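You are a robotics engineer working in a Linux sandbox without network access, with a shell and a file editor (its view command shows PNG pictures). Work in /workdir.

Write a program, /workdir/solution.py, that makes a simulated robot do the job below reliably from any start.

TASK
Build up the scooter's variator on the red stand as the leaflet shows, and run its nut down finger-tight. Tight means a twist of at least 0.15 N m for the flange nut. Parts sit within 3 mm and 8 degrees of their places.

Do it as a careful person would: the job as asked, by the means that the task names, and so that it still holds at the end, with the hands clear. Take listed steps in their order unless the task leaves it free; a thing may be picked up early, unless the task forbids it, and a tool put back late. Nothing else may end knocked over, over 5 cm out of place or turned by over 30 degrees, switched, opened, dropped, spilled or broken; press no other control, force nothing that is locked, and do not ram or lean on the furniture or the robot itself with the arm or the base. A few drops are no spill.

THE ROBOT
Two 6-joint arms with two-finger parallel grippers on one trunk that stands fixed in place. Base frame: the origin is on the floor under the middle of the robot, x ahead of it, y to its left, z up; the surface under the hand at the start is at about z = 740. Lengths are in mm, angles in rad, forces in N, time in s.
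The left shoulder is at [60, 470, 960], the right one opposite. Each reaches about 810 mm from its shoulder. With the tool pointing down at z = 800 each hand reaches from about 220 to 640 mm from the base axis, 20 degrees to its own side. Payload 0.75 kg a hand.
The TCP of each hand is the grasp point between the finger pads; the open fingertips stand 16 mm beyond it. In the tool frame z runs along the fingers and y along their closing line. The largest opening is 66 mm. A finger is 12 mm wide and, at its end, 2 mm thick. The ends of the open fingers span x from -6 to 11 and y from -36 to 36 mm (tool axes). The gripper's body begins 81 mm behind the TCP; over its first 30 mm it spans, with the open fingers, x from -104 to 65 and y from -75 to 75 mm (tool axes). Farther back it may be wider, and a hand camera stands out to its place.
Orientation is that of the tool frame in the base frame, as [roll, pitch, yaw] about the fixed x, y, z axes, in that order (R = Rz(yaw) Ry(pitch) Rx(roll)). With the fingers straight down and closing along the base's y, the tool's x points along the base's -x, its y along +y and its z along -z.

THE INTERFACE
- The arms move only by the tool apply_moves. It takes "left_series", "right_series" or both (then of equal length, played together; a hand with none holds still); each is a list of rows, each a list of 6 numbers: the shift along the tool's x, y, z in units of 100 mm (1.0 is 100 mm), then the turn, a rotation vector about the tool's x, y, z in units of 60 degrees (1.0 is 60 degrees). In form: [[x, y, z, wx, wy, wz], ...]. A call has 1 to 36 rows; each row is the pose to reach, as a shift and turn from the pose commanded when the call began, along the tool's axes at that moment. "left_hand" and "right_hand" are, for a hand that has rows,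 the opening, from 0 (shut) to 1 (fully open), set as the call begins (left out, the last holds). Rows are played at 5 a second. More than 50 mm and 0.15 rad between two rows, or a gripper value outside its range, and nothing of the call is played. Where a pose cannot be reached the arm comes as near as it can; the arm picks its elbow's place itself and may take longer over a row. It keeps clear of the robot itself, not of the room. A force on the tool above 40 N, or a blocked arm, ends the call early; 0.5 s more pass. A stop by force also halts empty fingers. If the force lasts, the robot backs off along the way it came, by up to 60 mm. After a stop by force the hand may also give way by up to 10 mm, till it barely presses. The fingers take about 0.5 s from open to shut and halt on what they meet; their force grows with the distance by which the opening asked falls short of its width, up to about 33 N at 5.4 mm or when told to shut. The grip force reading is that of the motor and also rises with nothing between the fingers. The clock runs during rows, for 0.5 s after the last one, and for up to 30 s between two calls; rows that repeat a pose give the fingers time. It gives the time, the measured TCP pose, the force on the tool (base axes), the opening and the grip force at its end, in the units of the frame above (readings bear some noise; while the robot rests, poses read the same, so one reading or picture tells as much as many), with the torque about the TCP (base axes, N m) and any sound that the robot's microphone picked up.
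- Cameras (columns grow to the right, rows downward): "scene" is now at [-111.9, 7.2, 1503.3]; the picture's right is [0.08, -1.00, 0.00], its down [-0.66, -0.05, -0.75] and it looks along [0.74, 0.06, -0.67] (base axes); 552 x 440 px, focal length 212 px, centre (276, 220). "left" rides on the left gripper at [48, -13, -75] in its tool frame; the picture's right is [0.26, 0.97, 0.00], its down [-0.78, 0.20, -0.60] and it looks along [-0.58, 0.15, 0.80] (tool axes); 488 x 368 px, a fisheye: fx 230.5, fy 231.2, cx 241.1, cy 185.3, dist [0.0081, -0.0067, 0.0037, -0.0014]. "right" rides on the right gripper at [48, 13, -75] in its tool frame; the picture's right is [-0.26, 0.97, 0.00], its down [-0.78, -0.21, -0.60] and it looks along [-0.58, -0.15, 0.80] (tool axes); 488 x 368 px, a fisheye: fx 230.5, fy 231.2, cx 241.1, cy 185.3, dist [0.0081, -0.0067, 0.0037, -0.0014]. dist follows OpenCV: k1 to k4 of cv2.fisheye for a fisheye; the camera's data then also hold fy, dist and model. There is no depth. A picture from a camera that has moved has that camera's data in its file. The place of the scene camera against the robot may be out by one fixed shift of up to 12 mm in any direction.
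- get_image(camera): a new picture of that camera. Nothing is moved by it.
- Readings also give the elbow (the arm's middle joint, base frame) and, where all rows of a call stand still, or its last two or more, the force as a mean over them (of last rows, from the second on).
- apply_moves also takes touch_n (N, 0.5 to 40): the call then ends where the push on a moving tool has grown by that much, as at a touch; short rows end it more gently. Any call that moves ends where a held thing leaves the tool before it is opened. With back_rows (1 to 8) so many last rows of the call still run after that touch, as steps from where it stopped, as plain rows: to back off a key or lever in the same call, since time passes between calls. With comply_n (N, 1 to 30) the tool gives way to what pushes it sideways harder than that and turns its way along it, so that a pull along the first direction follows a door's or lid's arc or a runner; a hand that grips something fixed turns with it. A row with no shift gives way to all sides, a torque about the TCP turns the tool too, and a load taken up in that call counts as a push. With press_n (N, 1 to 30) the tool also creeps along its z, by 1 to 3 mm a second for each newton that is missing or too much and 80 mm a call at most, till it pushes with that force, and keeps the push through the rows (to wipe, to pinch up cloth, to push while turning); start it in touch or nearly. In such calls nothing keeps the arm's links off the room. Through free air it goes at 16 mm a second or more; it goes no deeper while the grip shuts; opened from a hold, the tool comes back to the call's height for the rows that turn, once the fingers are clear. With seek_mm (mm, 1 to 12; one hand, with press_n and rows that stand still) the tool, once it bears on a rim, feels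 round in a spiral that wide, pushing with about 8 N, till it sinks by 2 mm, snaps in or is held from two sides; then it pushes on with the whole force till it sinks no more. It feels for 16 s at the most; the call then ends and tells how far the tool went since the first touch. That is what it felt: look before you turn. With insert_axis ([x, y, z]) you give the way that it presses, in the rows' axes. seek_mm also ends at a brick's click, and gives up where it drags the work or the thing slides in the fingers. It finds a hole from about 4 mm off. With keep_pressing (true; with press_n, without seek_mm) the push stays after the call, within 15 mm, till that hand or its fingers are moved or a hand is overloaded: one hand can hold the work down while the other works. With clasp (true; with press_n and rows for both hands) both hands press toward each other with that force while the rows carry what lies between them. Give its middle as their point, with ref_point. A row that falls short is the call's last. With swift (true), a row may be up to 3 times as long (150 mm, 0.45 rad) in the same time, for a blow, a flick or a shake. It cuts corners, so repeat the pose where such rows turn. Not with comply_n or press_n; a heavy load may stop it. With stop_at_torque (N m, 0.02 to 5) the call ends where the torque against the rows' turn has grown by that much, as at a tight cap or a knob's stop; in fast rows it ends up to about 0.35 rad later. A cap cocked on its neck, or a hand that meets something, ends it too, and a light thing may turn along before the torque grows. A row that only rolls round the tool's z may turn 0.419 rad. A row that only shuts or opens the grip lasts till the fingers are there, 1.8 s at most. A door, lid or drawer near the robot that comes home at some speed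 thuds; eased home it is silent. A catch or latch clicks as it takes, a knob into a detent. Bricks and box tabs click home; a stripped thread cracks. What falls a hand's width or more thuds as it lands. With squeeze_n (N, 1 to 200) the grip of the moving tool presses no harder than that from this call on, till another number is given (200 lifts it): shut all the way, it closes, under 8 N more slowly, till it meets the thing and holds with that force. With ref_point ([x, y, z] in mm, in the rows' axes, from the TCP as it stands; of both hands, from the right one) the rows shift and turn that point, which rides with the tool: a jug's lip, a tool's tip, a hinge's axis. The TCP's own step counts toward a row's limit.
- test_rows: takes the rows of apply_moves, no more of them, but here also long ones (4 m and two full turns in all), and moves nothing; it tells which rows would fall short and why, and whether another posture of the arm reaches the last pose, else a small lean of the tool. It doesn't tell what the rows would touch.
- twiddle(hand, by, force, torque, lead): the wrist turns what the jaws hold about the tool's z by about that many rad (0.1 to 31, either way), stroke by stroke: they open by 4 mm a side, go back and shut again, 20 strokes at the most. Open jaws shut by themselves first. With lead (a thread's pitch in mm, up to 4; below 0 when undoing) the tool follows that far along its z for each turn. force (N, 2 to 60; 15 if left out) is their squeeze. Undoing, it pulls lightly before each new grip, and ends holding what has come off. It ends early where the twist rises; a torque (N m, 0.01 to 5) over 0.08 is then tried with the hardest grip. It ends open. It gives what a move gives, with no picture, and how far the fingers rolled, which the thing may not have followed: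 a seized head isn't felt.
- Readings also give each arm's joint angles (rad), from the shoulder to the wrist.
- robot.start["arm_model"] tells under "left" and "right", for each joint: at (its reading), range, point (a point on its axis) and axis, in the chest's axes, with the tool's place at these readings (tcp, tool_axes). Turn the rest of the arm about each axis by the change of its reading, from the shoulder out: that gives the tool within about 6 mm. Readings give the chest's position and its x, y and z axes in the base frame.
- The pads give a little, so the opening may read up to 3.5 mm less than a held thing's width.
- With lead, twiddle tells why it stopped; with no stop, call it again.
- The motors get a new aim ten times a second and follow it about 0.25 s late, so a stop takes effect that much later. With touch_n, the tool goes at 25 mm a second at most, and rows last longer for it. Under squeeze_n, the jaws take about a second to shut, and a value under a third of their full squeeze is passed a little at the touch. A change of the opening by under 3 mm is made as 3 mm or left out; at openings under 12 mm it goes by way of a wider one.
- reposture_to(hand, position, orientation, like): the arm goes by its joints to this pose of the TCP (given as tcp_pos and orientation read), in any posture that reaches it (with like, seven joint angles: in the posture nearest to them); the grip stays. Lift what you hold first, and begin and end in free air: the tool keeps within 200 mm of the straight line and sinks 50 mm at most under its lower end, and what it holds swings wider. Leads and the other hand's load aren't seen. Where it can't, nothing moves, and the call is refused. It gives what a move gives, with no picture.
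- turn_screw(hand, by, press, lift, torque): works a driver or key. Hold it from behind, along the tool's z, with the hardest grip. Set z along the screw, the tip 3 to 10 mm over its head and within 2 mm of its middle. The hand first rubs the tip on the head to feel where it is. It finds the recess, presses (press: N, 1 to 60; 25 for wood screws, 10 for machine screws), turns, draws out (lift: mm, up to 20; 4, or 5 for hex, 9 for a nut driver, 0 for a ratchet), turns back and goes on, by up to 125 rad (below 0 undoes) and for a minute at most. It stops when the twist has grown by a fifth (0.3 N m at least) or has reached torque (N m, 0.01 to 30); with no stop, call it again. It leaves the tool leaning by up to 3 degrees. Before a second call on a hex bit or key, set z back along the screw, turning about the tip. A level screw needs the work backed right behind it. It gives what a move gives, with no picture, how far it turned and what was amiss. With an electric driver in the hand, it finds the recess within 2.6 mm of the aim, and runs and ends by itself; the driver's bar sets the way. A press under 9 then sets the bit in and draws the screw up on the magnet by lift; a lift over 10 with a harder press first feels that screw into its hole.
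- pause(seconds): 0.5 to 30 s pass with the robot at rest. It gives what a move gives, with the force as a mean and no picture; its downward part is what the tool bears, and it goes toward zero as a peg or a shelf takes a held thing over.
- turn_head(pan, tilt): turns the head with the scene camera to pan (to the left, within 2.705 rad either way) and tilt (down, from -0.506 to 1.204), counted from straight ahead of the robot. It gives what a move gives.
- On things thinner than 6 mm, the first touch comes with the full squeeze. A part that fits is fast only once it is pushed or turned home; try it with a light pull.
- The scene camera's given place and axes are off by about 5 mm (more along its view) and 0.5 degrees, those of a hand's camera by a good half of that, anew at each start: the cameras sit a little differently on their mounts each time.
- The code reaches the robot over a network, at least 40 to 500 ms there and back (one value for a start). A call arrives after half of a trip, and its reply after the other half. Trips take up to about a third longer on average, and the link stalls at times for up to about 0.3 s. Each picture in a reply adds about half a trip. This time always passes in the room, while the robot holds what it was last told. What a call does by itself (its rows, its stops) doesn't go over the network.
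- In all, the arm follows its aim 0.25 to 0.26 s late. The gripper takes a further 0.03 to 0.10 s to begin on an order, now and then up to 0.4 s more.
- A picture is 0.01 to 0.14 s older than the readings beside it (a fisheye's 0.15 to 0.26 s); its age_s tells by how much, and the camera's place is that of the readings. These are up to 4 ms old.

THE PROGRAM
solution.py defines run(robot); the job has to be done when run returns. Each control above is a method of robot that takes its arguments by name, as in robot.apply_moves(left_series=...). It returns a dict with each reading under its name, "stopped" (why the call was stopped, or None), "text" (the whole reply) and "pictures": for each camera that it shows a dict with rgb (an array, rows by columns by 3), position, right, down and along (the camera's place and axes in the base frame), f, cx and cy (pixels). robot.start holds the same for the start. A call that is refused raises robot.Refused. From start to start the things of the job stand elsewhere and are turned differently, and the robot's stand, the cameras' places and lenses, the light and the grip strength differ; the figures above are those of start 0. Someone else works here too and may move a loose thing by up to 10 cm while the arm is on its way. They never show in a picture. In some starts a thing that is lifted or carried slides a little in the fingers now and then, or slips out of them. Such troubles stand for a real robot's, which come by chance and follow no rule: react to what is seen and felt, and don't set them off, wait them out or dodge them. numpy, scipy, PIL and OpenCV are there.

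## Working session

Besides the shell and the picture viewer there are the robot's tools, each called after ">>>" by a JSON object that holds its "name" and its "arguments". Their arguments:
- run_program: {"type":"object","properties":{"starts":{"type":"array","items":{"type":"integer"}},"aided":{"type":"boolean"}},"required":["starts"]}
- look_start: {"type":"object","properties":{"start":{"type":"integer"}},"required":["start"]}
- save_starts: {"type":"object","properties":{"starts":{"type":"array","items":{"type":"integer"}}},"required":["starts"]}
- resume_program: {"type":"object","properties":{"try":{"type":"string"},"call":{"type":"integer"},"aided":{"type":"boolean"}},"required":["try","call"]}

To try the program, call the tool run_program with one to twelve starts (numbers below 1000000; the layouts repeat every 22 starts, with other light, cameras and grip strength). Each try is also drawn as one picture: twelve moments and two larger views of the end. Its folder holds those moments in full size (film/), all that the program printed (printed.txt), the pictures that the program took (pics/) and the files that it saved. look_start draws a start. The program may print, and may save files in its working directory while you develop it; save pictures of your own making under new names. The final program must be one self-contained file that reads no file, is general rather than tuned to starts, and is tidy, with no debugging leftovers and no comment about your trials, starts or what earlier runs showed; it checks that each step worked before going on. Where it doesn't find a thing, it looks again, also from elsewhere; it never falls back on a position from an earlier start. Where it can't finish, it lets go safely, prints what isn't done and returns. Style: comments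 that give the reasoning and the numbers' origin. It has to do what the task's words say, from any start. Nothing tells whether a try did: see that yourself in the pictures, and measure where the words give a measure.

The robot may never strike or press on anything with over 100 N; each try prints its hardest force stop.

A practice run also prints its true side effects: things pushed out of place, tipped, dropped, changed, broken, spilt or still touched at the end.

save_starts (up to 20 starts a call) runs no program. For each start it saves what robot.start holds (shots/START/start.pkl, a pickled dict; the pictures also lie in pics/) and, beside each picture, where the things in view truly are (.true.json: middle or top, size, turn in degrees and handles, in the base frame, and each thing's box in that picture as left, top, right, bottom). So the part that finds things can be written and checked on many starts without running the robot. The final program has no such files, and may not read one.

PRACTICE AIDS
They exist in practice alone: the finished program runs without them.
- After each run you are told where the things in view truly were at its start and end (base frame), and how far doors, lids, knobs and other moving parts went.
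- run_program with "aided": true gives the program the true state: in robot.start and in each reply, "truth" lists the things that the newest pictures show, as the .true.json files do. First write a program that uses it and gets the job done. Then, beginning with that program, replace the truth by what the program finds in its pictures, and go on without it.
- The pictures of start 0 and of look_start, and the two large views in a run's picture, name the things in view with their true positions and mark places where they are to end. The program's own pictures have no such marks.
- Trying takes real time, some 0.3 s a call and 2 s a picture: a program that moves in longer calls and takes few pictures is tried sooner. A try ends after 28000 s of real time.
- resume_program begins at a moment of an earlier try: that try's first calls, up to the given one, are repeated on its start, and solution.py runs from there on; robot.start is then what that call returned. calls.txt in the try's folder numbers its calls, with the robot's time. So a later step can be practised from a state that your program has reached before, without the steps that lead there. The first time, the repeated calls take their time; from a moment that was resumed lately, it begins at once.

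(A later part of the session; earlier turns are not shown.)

```bash
cd /workdir && cat src/a_base.py src/c_models.py
```

```text
"""Builds up a scooter's variator as its leaflet shows, and runs the nut down finger-tight.

The order is boss, six rollers, ramp plate, three slide pieces, flange nut.

The seats leave about a millimetre of play, while the arms' readings are off by several, so all is
measured in the hand cameras' pictures, by fitting solid models to the edges in them:

1. Both hands sweep the bench and calibrate themselves on the red stand.
2. The stand is slid to where a hand can reach down over it upright.
3. Each part is looked at from close by and picked up; one that lies the wrong way is turned by
   setting it down on the mat and taking it anew. One picture then shows both the part in the
   fingers and its seat, so that the arm's errors drop out. The part is felt in, and inspected.
4. The wrist runs the nut down, till it has twice stopped on the twist with the nut on the hub.

After any mishap the hands are emptied, the bench is looked over again and the job is taken up
where it stands. Lengths are in mm; poses are 4 x 4 matrices in the base frame unless noted.
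"""

import copy
import functools
import itertools

import cv2
import numpy as np
from scipy import ndimage
from scipy.optimize import least_squares
from scipy.spatial import ConvexHull
from scipy.spatial.transform import Rotation

PI = np.pi
DEG = PI / 180
UP = np.array([0.0, 0.0, 1.0])
HANDS = ("left", "right")
TABLE = 740.0  # height of the bench, from the task


class Trouble(Exception):
    """A step did not go as planned."""


# ---------------------------------------------------------------- poses

def unit(v):
    v = np.asarray(v, float)
    return v / (np.linalg.norm(v, axis=-1, keepdims=True) + 1e-12)


def pose(p=(0, 0, 0), R=None):
    T = np.eye(4)
    T[:3, 3] = p
    if R is not None:
        T[:3, :3] = R
    return T


def shift(x=0.0, y=0.0, z=0.0):
    return pose((x, y, z))


def turn(vector):
    return pose(R=Rotation.from_rotvec(np.array(vector, float)).as_matrix())


def rx(a):
    c, s = np.cos(a), np.sin(a)
    return np.array([[1, 0, 0, 0], [0, c, -s, 0], [0, s, c, 0], [0, 0, 0, 1.0]])


def ry(a):
    c, s = np.cos(a), np.sin(a)
    return np.array([[c, 0, s, 0], [0, 1, 0, 0], [-s, 0, c, 0], [0, 0, 0, 1.0]])


def rz(a):
    c, s = np.cos(a), np.sin(a)
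    return np.array([[c, -s, 0, 0], [s, c, 0, 0], [0, 0, 1, 0], [0, 0, 0, 1.0]])


def inv(T):
    return pose(-T[:3, :3].T @ T[:3, 3], T[:3, :3].T)


def carry(T, points):
    return np.asarray(points, float) @ T[:3, :3].T + T[:3, 3]


def nudge(T, d):
    """T shifted by d[:3] and turned about its own origin by d[3:], both in the outer frame."""
    return pose(T[:3, 3] + d[:3], turn(d[3:])[:3, :3] @ T[:3, :3])


def gap(A, B):
    """The d for which nudge(B, d) is A."""
    return np.r_[A[:3, 3] - B[:3, 3], Rotation.from_matrix(A[:3, :3] @ B[:3, :3].T).as_rotvec()]


def heading(v):
    return np.arctan2(v[1], v[0])


def norm(v):
    return float(np.linalg.norm(v))


# All sizes below were measured from the hand cameras' pictures of the things themselves.

STUD_TOP, WALLS, PLATE_TOP = 83.0, 38.1, 55.5  # heights of the stud, the channels, the seated plate
RIM = 62.0  # the pulley's radius
TIPS = np.array([(-1.2, 0, 15.7), (8.5, 0, 15.7)])  # the ends of a fingertip (tool frame)
CHANNELS = [rz((30 + 60 * k) * DEG) for k in range(6)]
RIBS = [rz(120 * k * DEG) for k in range(3)]


def add_pulley(s):
    """The parts of the stand that are round: rim, floor, hub and stud."""
    s.tube(58.5, 61.6, 24.2, 56.2, outline=(28, 54))
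    s.tube(12.5, 61.6, 24.2, 31)
    s.tube(12.5, 17, 20, 40)
    s.tube(0, 6, 12, STUD_TOP, outline=(42, 80))
    for r, z in (61.6, 56.2), (58.5, 56.2), (61.6, 24.2), (12.5, 40), (17, 40), (5.5, STUD_TOP):
        s.circle(r, z)
    return s


def add_marks(s):
    """The three ribs and the square foot: all else looks the same every 60 degrees."""
    for T in RIBS:
        s.box((48.6, 59), (-2.1, 2.1), (25, 57), T)
        for y in -2.1, 2.1:
            s.line((48.6, y, 32), (48.6, y, 57), (57, y, 57), T=T)
    s.box((-65, 65), (-65, 65), (2.6, 11.3))
    for k in range(4):
        s.line((65, -65, 11.3), (65, 65, 11.3), (65, 65, 2.6), (65, -65, 2.6), T=rz(k * PI / 2))
    return s


def stand_shape():
    """Origin on the bench under the stud, x through a rib and square to the red foot."""
    s = add_marks(add_pulley(Shape(3.0)))
    for T in CHANNELS:
        s.block([(x, y, z) for y in (-8.4, 8.4)
                 for x, z in ((39.6, 31), (57.1, 49.4), (57.1, 47.4))], T)
        s.box((19, 22.1), (-9, 9), (25, 38.1), T)
        for x, z in (19, 38.1), (22.1, 38.1), (39.6, 31), (57.1, 49.4):
            s.line((x, -8.2, z), (x, 8.2, z), T=T)
        for d in -1, 1:
            s.box((22, 57), (d * 9.65, d * 11.3), (25, 38.1), T)
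            s.line((48.3, d * 8.4, 40.2), (57.1, d * 8.4, 49.4), T=T)
            for y in 9.65, 11.3:
                s.line((24, d * y, 38.1), (52, d * y, 38.1), T=T)
    return s


def boss_shape():
    s = Shape(2.0)
    s.tube(6.2, 11, -19.4, 19.4, outline=(-17, 17))
    for z in -19.3, 19.3:
        s.circle(11, z)
        s.circle(6.2, z)
    return s


def roller_shape():
    """Axis along z; its rims are chamfered."""
    s = Shape(1.5)
    s.tube(0, 10, -6.5, 6.5, outline=(-5.5, 5.5))
    s.tube(0, 9, -7.5, 7.5)
    for d in -1, 1:
        s.circle(8.9, d * 7.45)
        s.circle(3.2, d * 7.5)
        s.circle(10, d * 6.5, far_only=True)
    return s


def disc_shape(radius, spacing):
    """What is round about the plate: its hub, and a disc under that."""
    s = Shape(spacing)
    s.tube(7.2, 15, -6.5, 6.5, outline=(-1, 5))
    s.tube(7.2, radius, -6.5, -3.5)
    for r in 7.3, 15:
        s.circle(r, 6.5)
    return s


def plate_shape():
    """Hub up, x through a notch; the six pads on it only serve as edges to see it by."""
    s = disc_shape(43.1, 2.5)
    a = np.linspace(7.8 * DEG, 112.2 * DEG, 41)
    arc = np.c_[56 * np.cos(a), 56 * np.sin(a), np.full(len(a), -3.5)]
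    for T in RIBS:
        s.line(*arc, T=T)
        s.line((55.5, -7.6, -3.5), (43.1, -7.6, -3.5), (43.1, 7.6, -3.5), (55.5, 7.6, -3.5), T=T)
        sector = np.r_[arc[::5], [(20, 7.6, -3.5), (-3.4, 21.1, -3.5)]]
        s.block(np.r_[sector, sector - 3 * UP], T)
    for T in CHANNELS:
        s.line(*[(x, y, -2.9) for x, y in ((21.4, 7.1), (52, 7.1), (52, -7.1), (21.4, -7.1),
                                           (21.4, 7.1))], T=T)
    return s


def slide_shape():
    """Cap up, the groove open towards +x."""
    s = Shape(1.5)
    s.box((-6, -2.2), (-2.8, 2.8), (-9.3, 9.5))
    for d in -1, 1:
        s.box((-6, 6), (d * 2.8, d * 10), (-1.8, 9.5))
        s.box((-6, 6), (d * 2.8, d * 7.15), (-9.3, -1.8))
        profile = [(2.8, 9.5), (10, 9.5), (10, -1.8), (7.15, -1.8), (7.15, -9.3), (2.8, -9.3)]
        for x in -6, 6:
            s.line(*[(x, d * y, z) for y, z in profile])
        for y, z in (10, 9.5), (10, -1.8), (7.15, -9.3):
            s.line((-6, d * y, z), (6, d * y, z))
        s.line(*[(x, d * 2.8, z) for x, z in ((-2.2, 9.5), (6, 9.5), (6, -9.3), (-2.2, -9.3))])
    for x, z in itertools.product((-6, -2.2), (-9.3, 9.5)):
        s.line((x, -2.8, z), (x, 2.8, z))
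    return s


def nut_shape():
    """Flange down, x through a corner of the hexagon."""
    s = Shape(1.5)
    s.tube(6.1, 12.5, -6.5, -4)
    for r, z in (12.5, -4), (12.5, -6.5), (6.1, 6.5), (6.1, -6.5):
        s.circle(r, z)
    top, foot = ring(10.9, 6.5, 6), ring(10.9, -4, 6)
    s.block(np.r_[top, foot])
    s.line(*top, top[0])
    s.line(*foot, foot[0])
    for a, b in zip(top, foot):
        s.line(a, b)
    return s


def finger_shape(width):
    """Both fingers in the tool's frame: what they hide, and the outlines that show."""
    s = Shape(2.0)
    for d in -1, 1:
        T = shift(y=d * width / 2) @ np.diag([1, d, 1, 1.0])
        s.block([(-1.2, 0, 15.7), (8.5, 0, 15.7), (-1.2, 2.6, 15.7), (8.5, 2.8, 15.7),
                 (-25.1, 6.6, -50.8), (-25.1, 25, -50.8), (19.1, 24.3, -35.3), (20, 5, -35.3),
                 (20, 7, -60)], T)
        s.block([(x, y, z) for y in (7, 26) for x, z in
                 ((19, -38), (26, -46), (27, -62), (-26, -52), (-32, -75), (20, -75))], T)
        s.line((-25, 6.68, -50.8), (-1.13, 0.04, 15.7), (8.44, 0.04, 15.7), T=T)
        s.line((8.44, 2.8, 15.7), (19, 24.2, -35.3), T=T)
    return s


STAND, ROUND, MARKS = stand_shape(), add_pulley(Shape(3.0)), add_marks(Shape(1.5))
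MARKS.tubes = ROUND.tubes
DISC = disc_shape(56, 4.0)  # the plate, while the turn of its notches is not known
DISC.circle(56, -3.5)
SHAPES = {"boss": boss_shape(), "roller": roller_shape(), "plate": plate_shape(),
          "slide": slide_shape(), "nut": nut_shape()}
```

```bash
cd /workdir && cat src/e_arm.py
```

```text
# ---------------------------------------------------------------- arms

SHOULDER = {"left": np.array([60, 470, 960.0]), "right": np.array([60, -470, 960.0])}
# Link lengths and the upper arm's built-in bend, worked out from robot.start["arm_model"].
UPPER, FORE, WRIST, BEND = 305.9, 300.0, 199.7, 0.1974
# Joint ranges of that model, less a margin; the elbow also stays clear of full stretch.
LOWEST = np.array([-2.9, -1.7, 0.42, -2.9, 0.12, -2.93])
HIGHEST = np.array([2.9, 1.2, 2.9, 2.9, 2.12, 2.93])
DOWN = ry(PI)  # fingers straight down, closing along the base's y
# The middle of the gripper's body. By test_rows, the robot keeps it ahead of x = 250 when low.
BODY = np.array([-30, 0, -110.0])
# Reading minus command (rad) of each joint after it has turned up (row 0) or down (row 1), and
# what the shoulder adds per mm of the wrist's reach. Fitted to readings; good to about 1 mm.
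LAG = np.array([[-1.3, -7.9, -0.5, -0.7, -1.8, -2.3], [1.6, 2.3, 13.5, 2.7, 3.5, 0.5]]) * 1e-3
SAG = np.array([[0, 0.026, 0, 0, 0, 0], [0, 0.093, 0, 0, 0, 0]]) * 1e-3


def forward(hand, q):
    upper = pose(SHOULDER[hand]) @ rz(q[0])
    elbow = carry(upper @ ry(q[1] + BEND), UPPER * UP)
    fore = pose(elbow) @ rz(q[0]) @ ry(q[1] + q[2]) @ shift(z=FORE)
    return fore @ rz(q[3]) @ ry(q[4]) @ rz(q[5]) @ shift(z=WRIST)


def backward(hand, T):
    """The six joint angles for a tool pose, elbow up; None where it is out of reach."""
    w = T[:3, 3] - WRIST * T[:3, 2] - SHOULDER[hand]
    d = norm(w)
    if not 100 < d < UPPER + FORE:
        return None
    swing, slope = heading(w), np.arctan2(norm(w[:2]), w[2])
    lift = slope - np.arccos((UPPER ** 2 + d * d - FORE ** 2) / (2 * UPPER * d)) - BEND
    fold = slope + np.arccos((FORE ** 2 + d * d - UPPER ** 2) / (2 * FORE * d)) - lift
    M = (rz(swing) @ ry(lift + fold))[:3, :3].T @ T[:3, :3]
    return np.array([swing, lift, fold, heading(M[:, 2]), np.arccos(np.clip(M[2, 2], -1, 1)),
                     np.arctan2(M[2, 1], -M[2, 0])])


def within(q, margin=0.0):
    return q is not None and bool(np.all(q > LOWEST + margin) and np.all(q < HIGHEST - margin))


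def camera_pose(picture):
    u, _, v = np.linalg.svd(np.c_[picture["right"], picture["down"], picture["along"]])
    return pose(picture["position"], u @ v)


class Arm:
    """One arm, moved in true poses: the joints' offsets and their friction are allowed for."""

    def __init__(self, robot, hand):
        self.robot, self.hand = robot, hand
        self.side = 1 if hand == "left" else -1
        self.held = None  # (shape, its pose in the tool's frame)
        self.note(robot.start)
        self.command, self.command_known = self.read, False
        self.extra_lag = np.zeros((2, 6))  # what the last free moves showed beyond LAG and SAG
        # True minus read joint angles, and the gripper's shift off the wrist's axis: calibrate().
        self.offset, self.flange = np.zeros(6), np.zeros(2)
        picture = robot.start["pictures"][hand]
        self.mount = self.told_mount = inv(forward(hand, self.read)) @ camera_pose(picture)
        self.mat = None  # the bench mat's colour as this camera shows it

    def note(self, reply):
        """Take in the readings of a reply."""
        self.reply = reply
        R = Rotation.from_euler("xyz", reply[self.hand + "_orientation"]).as_matrix()
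        self.read = backward(self.hand, pose(reply[self.hand + "_tcp_pos"], R))
        self.width = reply[self.hand + "_width"]
        if reply.get("stopped"):
            print(f"{self.hand} arm stopped: {reply['stopped']}")
            self.command, self.command_known = self.read, False
        if self.held and self.width < 4:
            self.held = None
            raise Trouble(f"a part has slipped out of the {self.hand} hand")

    @property
    def q(self):
        return self.read + self.offset

    @property
    def tool(self):
        return self.at(self.q)

    def at(self, q):
        return forward(self.hand, q) @ shift(*self.flange)

    def joints(self, T, margin=0.0):
        """True joint angles for a true tool pose; None where the arm cannot take it."""
        x, _, z = carry(T, BODY)
        if x < 257 + 100 * margin and z < 930:
            return None
        q = backward(self.hand, T @ shift(*-self.flange))
        return q if q is not None and within(q - self.offset, margin) else None

    def lag(self, q):
        reach = UPPER * np.sin(q[1] + BEND) + FORE * np.sin(q[1] + q[2])
        return LAG + SAG * reach + self.extra_lag

    def anchor(self):
        """Rows count from the last command, which a stop or a press leaves unknown.

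        It is set anew in the middle of each joint's friction, so that the arm stays where it is.
        """
        if self.command_known:
            return
        self.command = self.read
        for q in self.read - self.lag(self.read).mean(0), self.read:
            T = forward(self.hand, q)
            try:
                reply = self.robot.reposture_to(
                    hand=self.hand, position=T[:3, 3].tolist(),
                    orientation=Rotation.from_matrix(T[:3, :3]).as_euler("xyz").tolist(),
                    like=self.reply[self.hand + "_joint angles"])
            except self.robot.Refused:
                continue
            self.command, self.command_known = q, True
            return self.note(reply)

    def send(self, commands, opening=None, **options):
        """Play joint commands as rows, in as many calls as they need. False after a stop."""
        if opening is not None:
            options[self.hand + "_hand"] = float(np.clip(opening / 66, 0, 1))
        while commands:
            start = inv(forward(self.hand, self.command))
            rows = [gap(start @ forward(self.hand, q), np.eye(4)) for q in commands[:36]]
            # A rotation vector jumps at half a turn, so a call ends before that.
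            n = next((i for i, row in enumerate(rows) if norm(row[3:]) > 2.8), len(rows))
            rows = np.array(rows[:n]) / [100, 100, 100, PI / 3, PI / 3, PI / 3]
            self.command, commands = commands[n - 1], commands[n:]
            self.note(self.robot.apply_moves(**{self.hand + "_series": rows.tolist()}, **options))
            if self.reply["stopped"]:
                return False
        return True

    def follow(self, path, step=36.0, free=True, **options):
        """Run through true joint positions, leading each joint's command by its friction."""
        if not path:
            return False
        self.anchor()
        if step > 20:  # a long way; what was learnt here holds less at its end
            self.extra_lag /= 2
        commands, here, way = [self.command], self.read, np.full(6, -1)
        for q in np.array(path) - self.offset:
            moving = np.abs(q - here) > 1.2e-3  # less is lost in the readings' noise
            way = np.where(moving, q < here, way)
            here = np.where(moving, q, here)
            last = commands[-1]
            aim = np.where(moving, q - self.lag(q)[way, range(6)], last)
            # Rows may be 50 mm and 0.15 rad long.
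            for n in itertools.count(1):
                stops = [last + (aim - last) * i / n for i in range(n + 1)]
                poses = [forward(self.hand, stop) for stop in stops]
                gaps = [gap(b, a) for a, b in zip(poses, poses[1:])]
                if all(norm(d[:3]) < step and norm(d[3:]) < 0.14 for d in gaps):
                    break
            commands += stops[1:]
        rows = self.braked(commands) if step > 20 else commands[1:]
        done = self.send(rows + commands[-1:], **options)
        _LAGS.append(dict(hand=self.hand, way=way.copy(), read=self.read, command=self.command, commands=np.array(commands), step=step, free=free, done=done, lag=self.lag(self.read), held=bool(self.held), goal=path[-1] - self.offset))  #D
        if done and free:
            surprise = self.read - self.command - self.lag(self.read)
            surprise *= way == np.array([[0], [1]])
            most = 0.012  # rad, about as much as the friction itself; more is a touch
            self.extra_lag = np.clip(self.extra_lag + 0.4 * surprise.clip(-most, most), -most, most)
        return done

    def braked(self, commands):
        """The same way in rows that shorten toward its end.

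        A sudden halt would carry the joints through their friction, up to 17 mm too low.
        """
        rows, left = [], 0.0
        for b, a in zip(commands[::-1], commands[-2::-1]):
            d = gap(forward(self.hand, b), forward(self.hand, a))
            length, done = max(norm(d[:3]), 100 * norm(d[3:])), 0.0
            while done < length:
                rows.append(b + (a - b) * done / length)
                done += 2 + 0.5 * (left + done)
            left += length
        return rows[::-1]

    def line(self, T, start=None, spacing=8.0):
        """Joint positions along the straight line to T, cut short where the reach ends."""
        start = self.tool if start is None else start
        d = gap(T, start)
        n = int(max(norm(d[:3]) / spacing, norm(d[3:]) / 0.1)) + 1
        path = [self.joints(nudge(start, d * (i + 1) / n), -0.07) for i in range(n)]
        return list(itertools.takewhile(lambda q: q is not None, path))

    def glide(self, T, spacing=8.0, **options):
        """Move straight and slowly; short rows keep the joints calm where they turn back."""
        return self.follow(self.line(T, spacing=spacing), step=10.0, **options)

    def withdraw(self, T):
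        """Draw back to T; a part that is left behind may stop the move, so it is taken up again."""
        return any(self.glide(T, free=False) for _ in range(3))

    def settle(self, T, mm=1.2, tries=3):
        """Aim again till the readings agree: each aim scatters by about a millimetre."""
        for _ in range(tries):
            d = gap(T, self.tool)
            if norm(d[:2]) < mm and abs(d[2]) < 1.5 * mm and norm(d[3:]) < 0.6 * mm * DEG:
                break
            if not self.glide(T):
                return False
        return True

    def grip(self, opening, **options):
        self.anchor()
        return self.send([self.command] * 2, opening=opening, **options)

    def press(self, newtons, rows, **options):
        """Bear straight down with a set force; the robot itself moves the command for that."""
        before = self.tool  #D
        done = self.send([self.command] * rows, press_n=newtons,
                         insert_axis=(-self.tool[2, :3]).tolist(), **options)
        self.command_known = False
        print("   press", newtons, D6(gap(self.tool, before)), self.reply[self.hand + "_wrist_force"])  #D
        return done

    def roll(self, angle, step, **options):
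        """Turn the wrist alone, as far as its range goes. False after a stop."""
        angle = np.clip(self.read[5] + angle, LOWEST[5] + 0.05, HIGHEST[5] - 0.05) - self.read[5]
        turns = np.linspace(0, angle, int(abs(angle) / step) + 2)[1:]
        done = self.send([self.command + a * np.eye(6)[5] for a in turns], **options)
        self.command_known &= "press_n" not in options
        return done

    def look(self):
        picture = self.robot.get_image(camera=self.hand)["pictures"][self.hand]
        read = backward(self.hand, camera_pose(picture) @ inv(self.told_mount))
        return HandView(picture, self, read)

    def find_fingers(self, views):
        """The camera sits off its told place, most along its view; the fingers show how far."""
        axes = self.told_mount
        starts = [pose(axes[:3, :3] @ d) for d in
                  itertools.product((-5, 0, 5), (-5, 0, 5), range(-18, 19, 3))]
        fits = []
        for view in views:
            plain, shape = View(view.picture, axes), finger_shape(view.width)
            fits.append(max((fit_edges([plain], shape, T, spread((4, 4, 8), 0.25, axes),
                                       (12, 8, 6, 4, 3, 2), np.eye(4)) for T in starts),
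                            key=lambda fit: fit.agree))
        good = max(fit.agree for fit in fits) - 0.05
        d = np.median([gap(fit.T, np.eye(4)) for fit in fits if fit.agree > good], 0)
        self.mount = inv(nudge(np.eye(4), d)) @ self.told_mount
        print(self.hand, "fingers", d * [1, 1, 1, 57, 57, 57], [round(float(f.agree), 2) for f in fits])  #D


class HandView(View):
    """A hand camera's picture; its place follows the arm's calibration as that improves."""

    def __init__(self, picture, arm, read):
        super().__init__(picture, None)
        self.picture, self.arm, self.read = picture, arm, read
        self.width, self.held = arm.width, arm.held
        self.fingers = finger_shape(arm.width)
        self.place()
        dev_view(self)  #D

    def place(self):
        self.tool = self.arm.at(self.read + self.arm.offset)
        self.T = self.tool @ self.arm.mount
        self.screens = [(self.fingers, self.tool)]
        if self.held:
            self.screens.append((self.held[0], self.tool @ self.held[1]))
        return self


class Sighting:
    """The stand as one picture showed it, kept in the camera's frame."""

    def __init__(self, view, fit, stay):
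        self.arm, self.read, self.stay = view.arm, view.read, stay
        self.seen = inv(view.T) @ fit.T
        axes = np.kron(np.eye(2), view.T[:3, :3])
        # Beyond the fit's own scatter: the joints' play, and 0.5 % of the range from blur.
        ray = self.seen[:3, 3]
        scatter = axes.T @ np.linalg.inv(fit.information + spread(50, 20)) @ axes
        scatter += np.linalg.inv(spread(0.4, 0.15))
        scatter[:3, :3] += 0.005 ** 2 * np.outer(ray, ray)
        self.whiten = np.linalg.inv(np.linalg.cholesky(scatter))


def calibrate(arms, sightings):
    """Find the arms' errors under which all pictures show one level stand on the bench.

    Returns the stand's pose during its last stay (it gets a new pose each time it is moved).
    """
    stays = sorted({s.stay for s in sightings})

    def camera(s, x):
        errors = x[:16].reshape(2, 8)[arms.index(s.arm)]
        return forward(s.arm.hand, s.read + errors[:6]) @ shift(*errors[6:]) @ s.arm.mount

    def stand(x, stay):
        px, py, yaw = x[16:].reshape(-1, 3)[stays.index(stay)]
        return shift(px, py, TABLE) @ rz(yaw)

    # The readings' 2 to 6 degrees of error lie mostly in the two rolls of the wrist.
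    sigma = np.tile([*np.radians([0.5, 0.4, 0.4, 1.8, 0.8, 3.0]), 1.2, 1.2], 2)

    def misfit(x):
        return np.concatenate([x[:16] / sigma] + [
            s.whiten @ gap(inv(camera(s, x)) @ stand(x, s.stay), s.seen) for s in sightings])

    x = np.concatenate([np.r_[arm.offset, arm.flange] for arm in arms])
    for stay in stays:
        s = [s for s in sightings if s.stay == stay][-1]
        T = camera(s, x) @ s.seen
        x = np.r_[x, T[:2, 3], heading(T[:, 0])]
    x = least_squares(misfit, x, method="lm", max_nfev=6 * len(x)).x
    x = least_squares(misfit, x, loss="soft_l1", x_scale="jac", max_nfev=15).x  # less for outliers
    for arm, errors in zip(arms, x[:16].reshape(2, 8)):
        arm.offset, arm.flange = errors[:6], errors[6:]
    print("calibrated", x[:16] / np.tile([DEG] * 6 + [1, 1], 2), "rms", np.sqrt(np.mean(misfit(x) ** 2)).round(2), len(sightings))  #D
    return stand(x, stays[-1])
```

```bash
cd /workdir && cat src/g_bench.py src/i_grasp.py; cat devhook.py exp/e20.py
```

```text
# ---------------------------------------------------------------- the bench and what is on it

BOARD = TABLE + 9  # top of the two parts boards
CLOTH = TABLE + 45  # folds of the duster
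CELL = 3.0
GRID = np.mgrid[170:800:CELL, -600:600:CELL].transpose(1, 2, 0)
COLOUR = {"boss": "grey", "plate": "grey", "roller": "yellow", "nut": "yellow", "slide": "green"}
LUMP = Shape(3.0)  # stands in for a small thing that has not been looked at closely
LUMP.tube(0, 14, -12, 12)


def cells(points):
    """The index of the cells of GRID over which some points lie."""
    index = np.round((np.asarray(points)[..., :2] - GRID[0, 0]) / CELL).astype(int)
    index = np.clip(index, 0, np.array(GRID.shape[:2]) - 1)
    return index[..., 0], index[..., 1]


class Part:
    """A loose thing; its kind is None till it has been looked at closely."""

    def __init__(self, colour, T, kind=None):
        self.colour, self.T, self.kind = colour, T, kind
        self.failures = self.laid = 0
        self.misses = []  # tool poses at which the fingers shut and did not get it

    @property
    def p(self):
        return self.T[:3, 3]

    @property
    def solid(self):
        return SHAPES.get(self.kind, LUMP), self.T

    def like_a_miss(self, tool):
        """For each miss, whether this grasp comes and closes within 20 degrees of it."""
        return [tool[:3, 2] @ T[:3, 2] > 0.94 and abs(tool[:3, 1] @ T[:3, 1]) > 0.94
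                for T in self.misses]


@functools.lru_cache(None)
def gripper_points(opening):
    """Points on the gripper (tool frame) and the room each needs beyond the fingertips'."""
    points = []
    for back in 0, 2, 4.5, 8, 12, 17, 24, 32, 41, 51, 62, 77:
        xs = np.linspace(-1.2 - 0.36 * back, 8.5 + 0.21 * back + 6 * (back > 55), 5)
        ys = opening / 2 + np.linspace(0.08 * back, min(2.8 + 0.42 * back, 27), 3)
        points += itertools.product(xs, np.r_[ys, -ys], [15.7 - back])
    # The body as the task gives it, the camera in front of it and the wrist behind it.
    points += itertools.product(np.linspace(-104, 65, 13), np.linspace(-75, 75, 11), [-81])
    points += itertools.product(np.linspace(-104, 65, 7), np.linspace(-75, 75, 7), [-111])
    points += itertools.product((35, 48, 61), (-28, -14, 0, 14, 28), [-68])
    points = np.r_[np.array(points), ring(50, -140, 16), ring(50, -175, 16)]
    return points, np.clip((8 - points[:, 2]) / 20, 0, 4)


class Bench:
    """What is known of the bench: its heights, the stand, and the parts."""

    def __init__(self):
        self.stand = None
        self.fitted = []  # (kind, pose in the stand's frame) of what is already built in
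        self.parts = []
        self.heights = np.full(GRID.shape[:2], TABLE)
        self.fixtures = []  # the leaflet, once it is seen
        self.decoys = []  # places where something looked like a steel part only from afar

    def floor(self, points):
        return self.heights[cells(points)]

    def from_stud(self, p):
        return np.inf if self.stand is None else norm((p - self.stand[:3, 3])[:2])

    def at_stand(self, part):
        """Whether a loose part may be lying on the pulley or leaning against it."""
        return bool(self.from_stud(part.p) < RIM + part.solid[0].radius - 6)

    def seats(self, kind):
        return [T for other, T in self.fitted if other == kind]

    def floors(self, p, radius):
        """The levels that a thing at p may be resting on."""
        if self.from_stud(p) < RIM:  # the plate, or else the pulley's floor and its walls
            return TABLE + np.array([PLATE_TOP] if self.seats("plate") else [31, 38])
        levels = np.minimum(self.floor(p + ring(radius, 0, 12)), BOARD)
        on_foot = self.stand is not None and np.abs(carry(inv(self.stand), p)[:2]).max() < 70
        return np.unique(np.r_[levels, [TABLE + 11] * bool(on_foot)])

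    def assembly(self):
        if self.stand is None:
            return []
        return [(STAND, self.stand)] + [(SHAPES[kind], self.stand @ T) for kind, T in self.fitted]

    def solids(self, but=None):
        return self.fixtures + self.assembly() + [p.solid for p in self.parts if p is not but]

    def room(self, points, margins, solids):
        """The least distance of some points from everything, less their margins."""
        floor = self.floor(points)
        # Pegs and rails stand up to 8 mm over the boards; only fingertips are let that low.
        room = points[:, 2] - floor - 2 * margins * (floor == BOARD)
        for shape, T in solids:
            near = np.flatnonzero(((points - T[:3, 3]) ** 2).sum(1) < (shape.radius + 25) ** 2)
            if len(near):
                room[near] = np.minimum(room[near], shape.distance(carry(inv(T), points[near])))
        return (room - margins).min()

    def clearance(self, tool, opening, solids=None, held=None):
        points, margins = gripper_points(round(opening))
        if held:
            corners = carry(held[1], held[0].corners)
            points, margins = np.r_[points, corners], np.r_[margins, np.zeros(len(corners))]
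        return self.room(carry(tool, points), margins, self.solids() if solids is None else solids)

    def chart(self, pictures):
        """Map the boards and the duster from pictures sorted by colour."""
        points = np.dstack([GRID, np.full(GRID.shape[:2], BOARD)])
        mat, wood, cloth = np.zeros((3, *GRID.shape[:2]))
        for colours in pictures:
            view = colours.view
            uv = view.pixel(points).astype(np.float32)
            near = np.linalg.norm(points - view.eye, axis=-1) < 420
            free = ~colours.covered(self.fixtures + self.assembly(), 2)
            yellow = np.zeros_like(free)
            for _, area, pixels in colours.blobs(colours.masks["yellow"], BOARD):
                if area > 1800:  # more than three rollers side by side
                    yellow |= pixels
            for votes, mask in (mat, colours.mat), (wood, colours.wood), (cloth, yellow):
                mask = (mask & free).astype(np.uint8)
                votes += near * cv2.remap(mask, uv, None, cv2.INTER_NEAREST)
        self.heights[:] = TABLE
        for votes, height in (wood - mat - cloth, BOARD), (cloth - mat - wood, CLOTH):
            mask = ndimage.binary_opening(votes > 0, iterations=2).astype(np.uint8)
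            for outline in cv2.findContours(mask, cv2.RETR_EXTERNAL, cv2.CHAIN_APPROX_SIMPLE)[0]:
                # Parts leave holes in a board's picture, but a board is convex.
                outline = cv2.convexHull(outline) if height == BOARD else outline
                if cv2.contourArea(outline) * CELL ** 2 > 1500:
                    cv2.fillPoly(self.heights, [outline], height)

    def find_leaflet(self, pictures):
        """The leaflet stands on the front edge of the one large pale patch behind the stand."""
        edge = []
        for colours in pictures:
            pale = colours.masks["grey"] & (colours.light > 1.0)
            pale = ndimage.binary_opening(pale & ~colours.covered(self.assembly(), 3), iterations=2)
            for _, area, pixels in colours.blobs(pale, TABLE):
                x, y, _ = colours.view.on_level(np.argwhere(pixels)[:, ::-1], TABLE).T
                for strip in range(-450, 450, 10):
                    near = x[(np.abs(y - strip) < 5) & (x > 560) & (x < 850)]
                    if area > 20000 and len(near) > 5:
                        edge.append((near.min(), strip))
        if len(edge) < 20:
            return

        def on_line(angle):
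            ahead = np.array(edge) @ [np.cos(angle), np.sin(angle)]
            near = np.abs(ahead - ahead[:, None]) < 4
            return near[near.sum(1).argmax()]

        angle = max(np.radians(np.arange(-15, 15.1, 0.5)), key=lambda a: on_line(a).sum())
        x, y = (np.array(edge)[on_line(angle)] @ rz(angle)[:2, :2]).T
        leaflet = Shape(3.0)  # it leans back by more than 1 in 4
        leaflet.block([(back, end, z) for end in (y.min() - 5, y.max() + 5)
                       for back, z in ((0, 0), (75, 300), (190, 0))])
        # Its lowest strip is in shadow, so it begins some 4 mm before its pale patch does.
        self.fixtures = [(leaflet, rz(angle) @ shift(np.median(x) - 4, 0, TABLE))]
        print("leaflet", angle / DEG, np.median(x), y.min(), y.max())  #D

    def in_bounds(self, p):
        return (GRID[0, 0, 0] < p[0] < 780 and abs(p[1]) < 540
                and (self.floor(p + ring(8, 0, 6)) < CLOTH).all())


# ---------------------------------------------------------------- choosing grasps

PAD = np.array([3.0, 0, 11])  # the spot of the pads that is laid on a part (tool frame)
# Where each part belongs, in the stand's frame.
SEATS = {"boss": [shift(z=33)],
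         "roller": [T @ shift(33.7, 0, 41) @ rx(PI / 2) for T in CHANNELS],
         "plate": [T @ shift(z=59) for T in RIBS],
         "slide": [T @ shift(50, 0, 57.3) for T in RIBS],
         "nut": [shift(z=72)]}
# How far the tool may lean (degrees) as it builds a part in, and how high over the seat it starts.
LEAN = {"boss": 21, "roller": 36, "plate": 11, "slide": 11, "nut": 3}
ENTRY = {"boss": 78, "roller": 30, "plate": 38, "slide": 18, "nut": 25}


def lean(T):
    return np.arccos(np.clip(-T[2, 2], -1, 1)) / DEG


def pinches(kind):
    """Closing direction, point between the pads, width, and whether it serves to build in."""
    x, y, z = np.eye(3)
    across = ring(1, 0, 24)[:12]
    return {"boss": [(a, h * z, 22, h != 0) for a in across for h in (12, 0, -12)],
            "roller": [(z, 0 * z, 15, True)] + [(a, 0 * z, 20, False) for a in across],
            "plate": [(a, 3.5 * z, 30, True) for a in across],
            "nut": [(a, 2.2 * z, 19, True) for a in across[2::4]]
            + [(a, 2.2 * z, 21.8, False) for a in across[::4]],
            "slide": [(y, 5 * z, 20, True), (x, 2 * z, 12, False), (z, 0 * z, 18.8, False)],
            "stand": [(a, 50 * z, 12, False) for a in across]}[kind]


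class Grasp:
    """The tool's pose T in the part's frame, and the part's width there."""

    def __init__(self, T, width, builds, rough=False):
        self.T, self.width, self.builds, self.rough = T, width, builds, rough
        self.seen = False  # whether the last picture showed the part in the fingers that way

    def holds(self, opening):
        """Whether fingers that halted at this opening have the part; the pads give up to 3.5 mm."""
        return (8 if self.rough else self.width - 4.5) < opening < self.width + 2.5

    def moved(self, T):
        return Grasp(self.T @ T, self.width, self.builds, self.rough)


@functools.lru_cache(None)
def grasps(kind):
    """Each pinch of a part, approached from all round in steps of 5 degrees."""
    found = []
    for closing, point, width, builds in pinches(kind):
        first = -UP if closing[2] == 0 else np.array([1.0, 0, 0])
        for y, angle in itertools.product((closing, -closing), range(0, 360, 5)):
            T = pose(point, np.c_[np.cross(y, first), y, first]) @ ry(angle * DEG)
            # The nut has to lie on the tool's axis, which is what the wrist turns about.
            T = T @ pose(-PAD * [kind != "nut", 1, 1])
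            # The boss is built in by the end that is nearer to the hand.
            found.append(Grasp(T, width, builds and (kind != "boss" or T[2, 2] * point[2] < 0)))
    return found


def rough_grasps(kind, T):
    """Grasps that take no notice of a part's faces: good enough to bring it to a better place."""
    corners = SHAPES[kind].corners @ T[:3, :3].T
    found = []
    for yaw, slant, angle in itertools.product(range(0, 360, 15), (0, -14, 14), range(-50, 51, 10)):
        R = rz(yaw * DEG) @ rx(slant * DEG) @ ry(angle * DEG) @ DOWN
        width = np.ptp(corners @ R[:3, 1])
        if width < 45:
            found.append(Grasp(inv(T) @ pose(T[:3, 3]) @ R @ pose(-PAD), width, False, True))
    return found


def turns_needed(kind, up):
    """How many quarter turns a part with this direction up is from the way it goes in."""
    if SYMMETRY[kind] == 0:
        up = np.array([norm(up[:2]), 0, abs(up[2])])
    return max(RESTS[kind], key=lambda rest: unit(rest[0]) @ up)[1] if kind != "nut" else \
        round(np.arccos(np.clip(up[2], -1, 1)) / (PI / 2))


def posture_cost(arm, T, lift):
    """The awkwardness of a tool pose that is also needed so much higher; inf if out of reach."""
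    q = arm.joints(T, 0.03)
    if q is None or arm.joints(shift(z=lift) @ T) is None:
        return np.inf
    wrist = T[:3, 3] - WRIST * T[:3, 2]
    if norm((wrist - SHOULDER[arm.hand])[:2]) < 190:  # the arm would fold onto itself
        return np.inf
    spare = np.minimum(q - LOWEST, HIGHEST - q)
    return 40 * np.maximum(0.3 - spare, 0).sum() + 1.5 * abs(q[5])


def room_cost(room):
    """Under 2.5 mm of room costs more and more; a little less than none is a mere brush."""
    return 3 * max(2.5 - room, 0) ** 2 if room > -4 else np.inf


class Planner:
    """Chooses how to take a part, and where it then goes: to its seat, or to a better place."""

    def __init__(self, bench, arms):
        self.bench, self.arms = bench, arms
        self.shunned = []  # places where a part could not be set down

    def free_seats(self, kind):
        return [T for T in SEATS[kind]
                if all(norm((T - taken)[:3, 3]) > 15 for taken in self.bench.seats(kind))]

    def seating(self, arm, kind, grasp, solids):
        """The cost of building a part in with this grasp, and its best pose on the stand."""
        options = []
        for seat, spin in itertools.product(self.free_seats(kind), lookalikes(kind)):
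            T = self.bench.stand @ seat @ spin @ grasp.T
            # The plate is too thin to count for much in the clearance, but it stops the fingertips.
            stopped = kind == "slide" and carry(T, TIPS)[:, 2].min() < TABLE + PLATE_TOP - 2.5
            if lean(T) < LEAN[kind] and not stopped:
                cost = posture_cost(arm, T, ENTRY[kind]) + 0.5 * lean(T)
                options.append((cost, seat @ spin, T))
        best = np.inf, None
        for cost, seat, T in sorted(options, key=lambda option: option[0]):
            if cost >= best[0]:
                break
            cost += room_cost(self.bench.clearance(shift(z=2.5) @ T, grasp.width + 4, solids))
            best = min(best, (cost, seat), key=lambda option: option[0])
        return best

    def spots(self, arm, part, keep_clear=()):
        """Bare places on the mat where the hand has room and reaches down upright, best first."""
        size = SHAPES[part.kind].radius
        others = [(T[:2, 3], 95 if shape is STAND else shape.radius)
                  for shape, T in self.bench.solids(part)[len(self.bench.fixtures):]]
        others += [(p, 95) for p in keep_clear] + [(p, 10) for p in self.shunned]
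        found = []
        for x, y in itertools.product(range(290, 480, 15), range(120, 470, 15)):
            p = np.array([x, arm.side * y, TABLE])
            if norm((p - SHOULDER[arm.hand])[:2]) < 530 and x - size > 245 \
                    and self.bench.floor(p + ring(size + 15, 0, 16)).max() == TABLE:
                room = min([norm(p[:2] - other) - r - size for other, r in others] + [70])
                if room > 22:
                    found.append((0.1 * abs(x - 330) + 0.04 * abs(y - 270) - 0.6 * room, p))
        found.sort(key=lambda item: item[0])
        apart = []
        for _, p in found:
            if len(apart) < 5 and all(norm(p - other) > 40 for other in apart):
                apart.append(p)
        return apart

    def layings(self, kind, grasp):
        """Attitudes in which this grasp can set a part down: cost, turns left, attitude."""
        closing, approach = grasp.T[:3, 1], grasp.T[:3, 2]
        ups = [unit(up) for up, _ in RESTS[kind]]
        if kind in ("boss", "roller", "nut"):  # these lie on any side
            side = np.cross(closing, UP) if abs(closing[2]) < 0.7 else approach * [1, 1, 0]
            ups = [UP, -UP, unit(side), -unit(side)]
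        for up in ups:
            if abs(up @ closing) < 0.26 and up @ approach < -0.45:
                R = upright(up)
                angle = lean(R @ grasp.T)
                # Let go up to 12 degrees askew, a part rights itself, and the hand leans less.
                for less in (0, 6, 12) if angle > 25 else (0,):
                    tipped = turn(unit(np.cross((R @ grasp.T)[:3, 2], -UP)) * less * DEG) @ R
                    yield 0.3 * angle + 0.6 * less, turns_needed(kind, up), tipped

    def laying(self, arm, part, grasp, spots, solids):
        """The cost of setting a part down with this grasp, and its best pose on the mat."""
        best = np.inf, None
        ways = sorted(self.layings(part.kind, grasp), key=lambda way: way[0] + 100 * way[1])
        for cost, turns, R in ways:
            height = UP * foot(SHAPES[part.kind], R)
            for (rank, p), yaw in itertools.product(enumerate(spots), range(0, 360, 20)):
                T = pose(p + height) @ rz(yaw * DEG) @ R
                total = cost + 100 * turns + 2 * rank
                if total < best[0]:
                    total += posture_cost(arm, T @ grasp.T, 35)
                if total < best[0] and turns == 1 and SYMMETRY[part.kind]:
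                    # The grasp that is to stand it up will have to lean in from its top.
                    onward = pose(T[:3, 3]) @ rz(heading(T[:, 2])) @ ry(50 * DEG) @ DOWN
                    total += sum(min(posture_cost(arm, onward @ rz(a), 30), 20) for a in (0, PI))
                if total < best[0]:
                    total += room_cost(self.bench.clearance(T @ grasp.T, grasp.width + 10, solids))
                best = min(best, (total, T), key=lambda option: option[0])
        return best

    def picks(self, T, choice):
        """The grasps of a part at T that an arm reaches, cheapest first."""
        found = []
        for grasp in choice:
            tool = T @ grasp.T
            slant = np.arcsin(min(abs(tool[2, 1]), 1)) / DEG
            if lean(tool) < 56 and slant < 46:
                for arm in self.arms:
                    cost = posture_cost(arm, tool, 30) + 0.3 * lean(tool) + 0.6 * slant
                    if cost < np.inf and arm.joints(tool @ shift(z=-30)) is not None:
                        found.append((cost, arm, grasp))
        return sorted(found, key=lambda item: item[0])

    def fit_in(self, T, grasp, solids):
        """The cost of getting the fingers round a part, the grasp as it fits, and the opening."""
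        best = np.inf, None, None
        for back, play in itertools.product((0, 1.5, 3), (12, 7)):
            cost = 2.5 * back + 12 - play
            if cost < best[0]:
                shorter = grasp.moved(shift(z=-back))
                cost += room_cost(min(self.bench.clearance(T @ shorter.T @ shift(z=-away),
                                                           grasp.width + play, solids)
                                      for away in (0, 15)))
                best = min(best, (cost, shorter, grasp.width + play), key=lambda option: option[0])
        return best

    def plan(self, part, build=True, keep_clear=()):
        """Arm, grasp, opening, and whether the part can go straight to its seat; or None."""
        kind, solids = part.kind, self.bench.solids(part)
        spots = {arm: self.spots(arm, part, keep_clear) for arm in self.arms}
        best, picks = (np.inf, None), self.picks(part.T, grasps(kind))
        ready = build and turns_needed(kind, part.T[2, :3]) == 0
        # A detour by the mat costs 60, and 100 more for each turn that is left after it.
        for way, extra in ("direct", 0), ("by the mat", 60), ("rough", 110):
            direct = way == "direct"
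            if extra >= best[0] or direct and not ready:
                continue
            if way == "rough":
                picks = self.picks(part.T, rough_grasps(kind, part.T))
            for cost, arm, grasp in picks:
                if direct and not grasp.builds:
                    continue
                cost += extra + 25 * sum(part.like_a_miss(part.T @ grasp.T))
                least = 0 if direct else min(
                    [c + 100 * left for c, left, _ in self.layings(kind, grasp)] + [np.inf])
                if cost + least >= best[0]:
                    continue
                more, grasp, opening = self.fit_in(part.T, grasp, solids)
                if cost + more + least >= best[0]:
                    continue
                if direct:
                    more += self.seating(arm, kind, grasp, solids)[0]
                else:
                    more += self.laying(arm, part, grasp, spots[arm], solids)[0]
                best = min(best, (cost + more, (arm, grasp, opening, direct)), key=lambda o: o[0])
        print("plan %s cost %.0f" % (part.kind, best[0]), best[1] and (best[1][0].hand, round(best[1][1].width, 1), "lean %.0f" % lean(part.T @ best[1][1].T), round(best[1][2]), best[1][3], "rough" * best[1][1].rough))  #D
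        return best[1]
import pickle as _pk, os as _os
np.set_printoptions(suppress=True, linewidth=200, precision=1)
_VIEWS=[]; _LAGS=[]; _LAST={}
def dev_view(v):
    v.index=len(_VIEWS); v.truth=_LAST.get('truth'); v.call=_LAST.get('n'); v.marks=[]
    r=copy.copy(v); r.rgb=r.grains=r.screens=r.fingers=None; r.picture=dict(v.picture,rgb=np.asarray(v.picture['rgb'],np.uint8)); _VIEWS.append(r)
def dev_dump(job=None,name='views.pkl'):
    out=[]
    for v in _VIEWS:
        held=None
        if v.held: held=([k for k,s in SHAPES.items() if s is v.held[0]][0],v.held[1])
        out.append(dict(pic=v.picture,hand=v.arm.hand,read=v.read,width=v.width,held=held,T=v.T,tool=v.tool,marks=getattr(v,'marks',[]),offset=v.arm.offset,flange=v.arm.flange,mount=v.arm.mount,told=v.arm.told_mount,truth=v.truth,call=v.call))
    _pk.dump(out,open(name,'wb')); _pk.dump(_LAGS,open('lags.pkl','wb'))
def dev_mark(v,kind,T,label=''):
    v.marks.append((kind,inv(v.T)@T,label))
def P6(T):
    return '[%.1f %.1f %.1f | z %.2f %.2f %.2f yaw %.1f]'%(*T[:3,3],*T[:3,2],heading(T[:,0])/DEG)
def D6(d):
    return '(%.1f %.1f %.1f | %.1f %.1f %.1f)'%(*d[:3],*(d[3:]/DEG))
class Counter:
    def __init__(s,r,n=0): s.__dict__.update(r=r,n=n)
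    def __getattr__(s,k):
        a=getattr(s.r,k)
        if k in('start','Refused') or not callable(a): return a
        def f(*x,**y):
            s.__dict__['n']+=1
            r=a(*x,**y); _LAST.update(truth=r.get('truth'),n=s.n)
            return r
        return f
def _shape_state(s): return s.__dict__
def dev_save(w,name,**extra):
    st=dict(n=w.robot.n,goal=w.goal,stay=w.stay,sweeps=w.sweeps,extra=extra,
      arms=[{k:v for k,v in a.__dict__.items() if k not in('robot','reply','held')} for a in w.arms],
      bench={k:v for k,v in w.bench.__dict__.items() if k not in('parts','fixtures')},
      parts=[dict(p.__dict__) for p in w.bench.parts],fixtures=[(s.__dict__,T) for s,T in w.bench.fixtures],
      sightings=[dict(s.__dict__,arm=s.arm.hand) for s in w.sightings])
    _pk.dump(st,open(name+'.ck','wb')); print('CHECKPOINT',name,'call',w.robot.n,'cpu %.0f'%__import__('time').process_time())
def _make(cls,d):
    o=cls.__new__(cls); o.__dict__.update(d); return o
def dev_load(cls,robot,path):
    st=_pk.load(open(path,'rb')); w=cls.__new__(cls); w.robot=robot=Counter(robot,st['n']); w.stay=st['stay']; w.sweeps=st.get('sweeps',1); w.carried=None
    w.arms=[_make(Arm,dict(d,robot=robot,held=None)) for d in st['arms']]
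    for a in w.arms:
        if a.hand+'_tcp_pos' in robot.start: a.note(robot.start)
    w.bench=_make(Bench,st['bench']); w.bench.parts=[_make(Part,d) for d in st['parts']]; w.bench.fixtures=[(_make(Shape,d),T) for d,T in st['fixtures']]
    w.sightings=[_make(Sighting,dict(d,arm=w.arms[HANDS.index(d['arm'])])) for d in st['sightings']]
    w.planner=Planner(w.bench,w.arms); w.goal=st.get("goal"); w.extra=st['extra']
    return w
PATIENCE=2300
import builtins as _b, sys as _sys
def print(*a):
    if _os.getcwd()!='/workdir':
        with open('log.txt','a') as f: _b.print(*a,file=f)
        if _sys._getframe(1).f_code.co_name in('run','assemble','recover','take','inspect') and not str(a[0]).startswith(' '): _b.print(*a)
    else: _b.print(*a)
def run(robot):
    t=robot.start['t']
    run,ck,vi=('034_start222','slide1',108) if t>900 else ('034_start226','slide1',106)
    w=dev_load(Fitter,robot,'/workdir/runs/%s/%s.ck'%(run,ck))
    d=_pk.load(open('/workdir/runs/%s/views.pkl'%run,'rb'))[vi]
    arm=w.arms[HANDS.index(d['hand'])]; arm.command_known=False
    for a in w.arms: a.command_known=False
    grasp=Grasp(inv(d['held'][1]),20,True); arm.held=SHAPES['slide'],d['held'][1]
    w.bench.parts=[p for p in w.bench.parts if not w.bench.at_stand(p)]
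    w.carried=Part('green',np.eye(4),'slide'),grasp
    seat=min(SEATS['slide'],key=lambda T: norm((w.bench.stand@T-arm.tool)[:2,3]))
    try:
        arm.glide(shift(z=16)@arm.tool)
        w.fit_slide(arm,grasp,seat); w.bench.fitted.append(('slide',seat)); arm.held=None
        arm.grip(28); arm.withdraw(shift(z=40) @ arm.tool @ shift(z=-10))
        w.inspect(arm,'slide',w.bench.seats('slide'))
    except Exception:
        __import__("traceback").print_exc()
    dev_dump()
```

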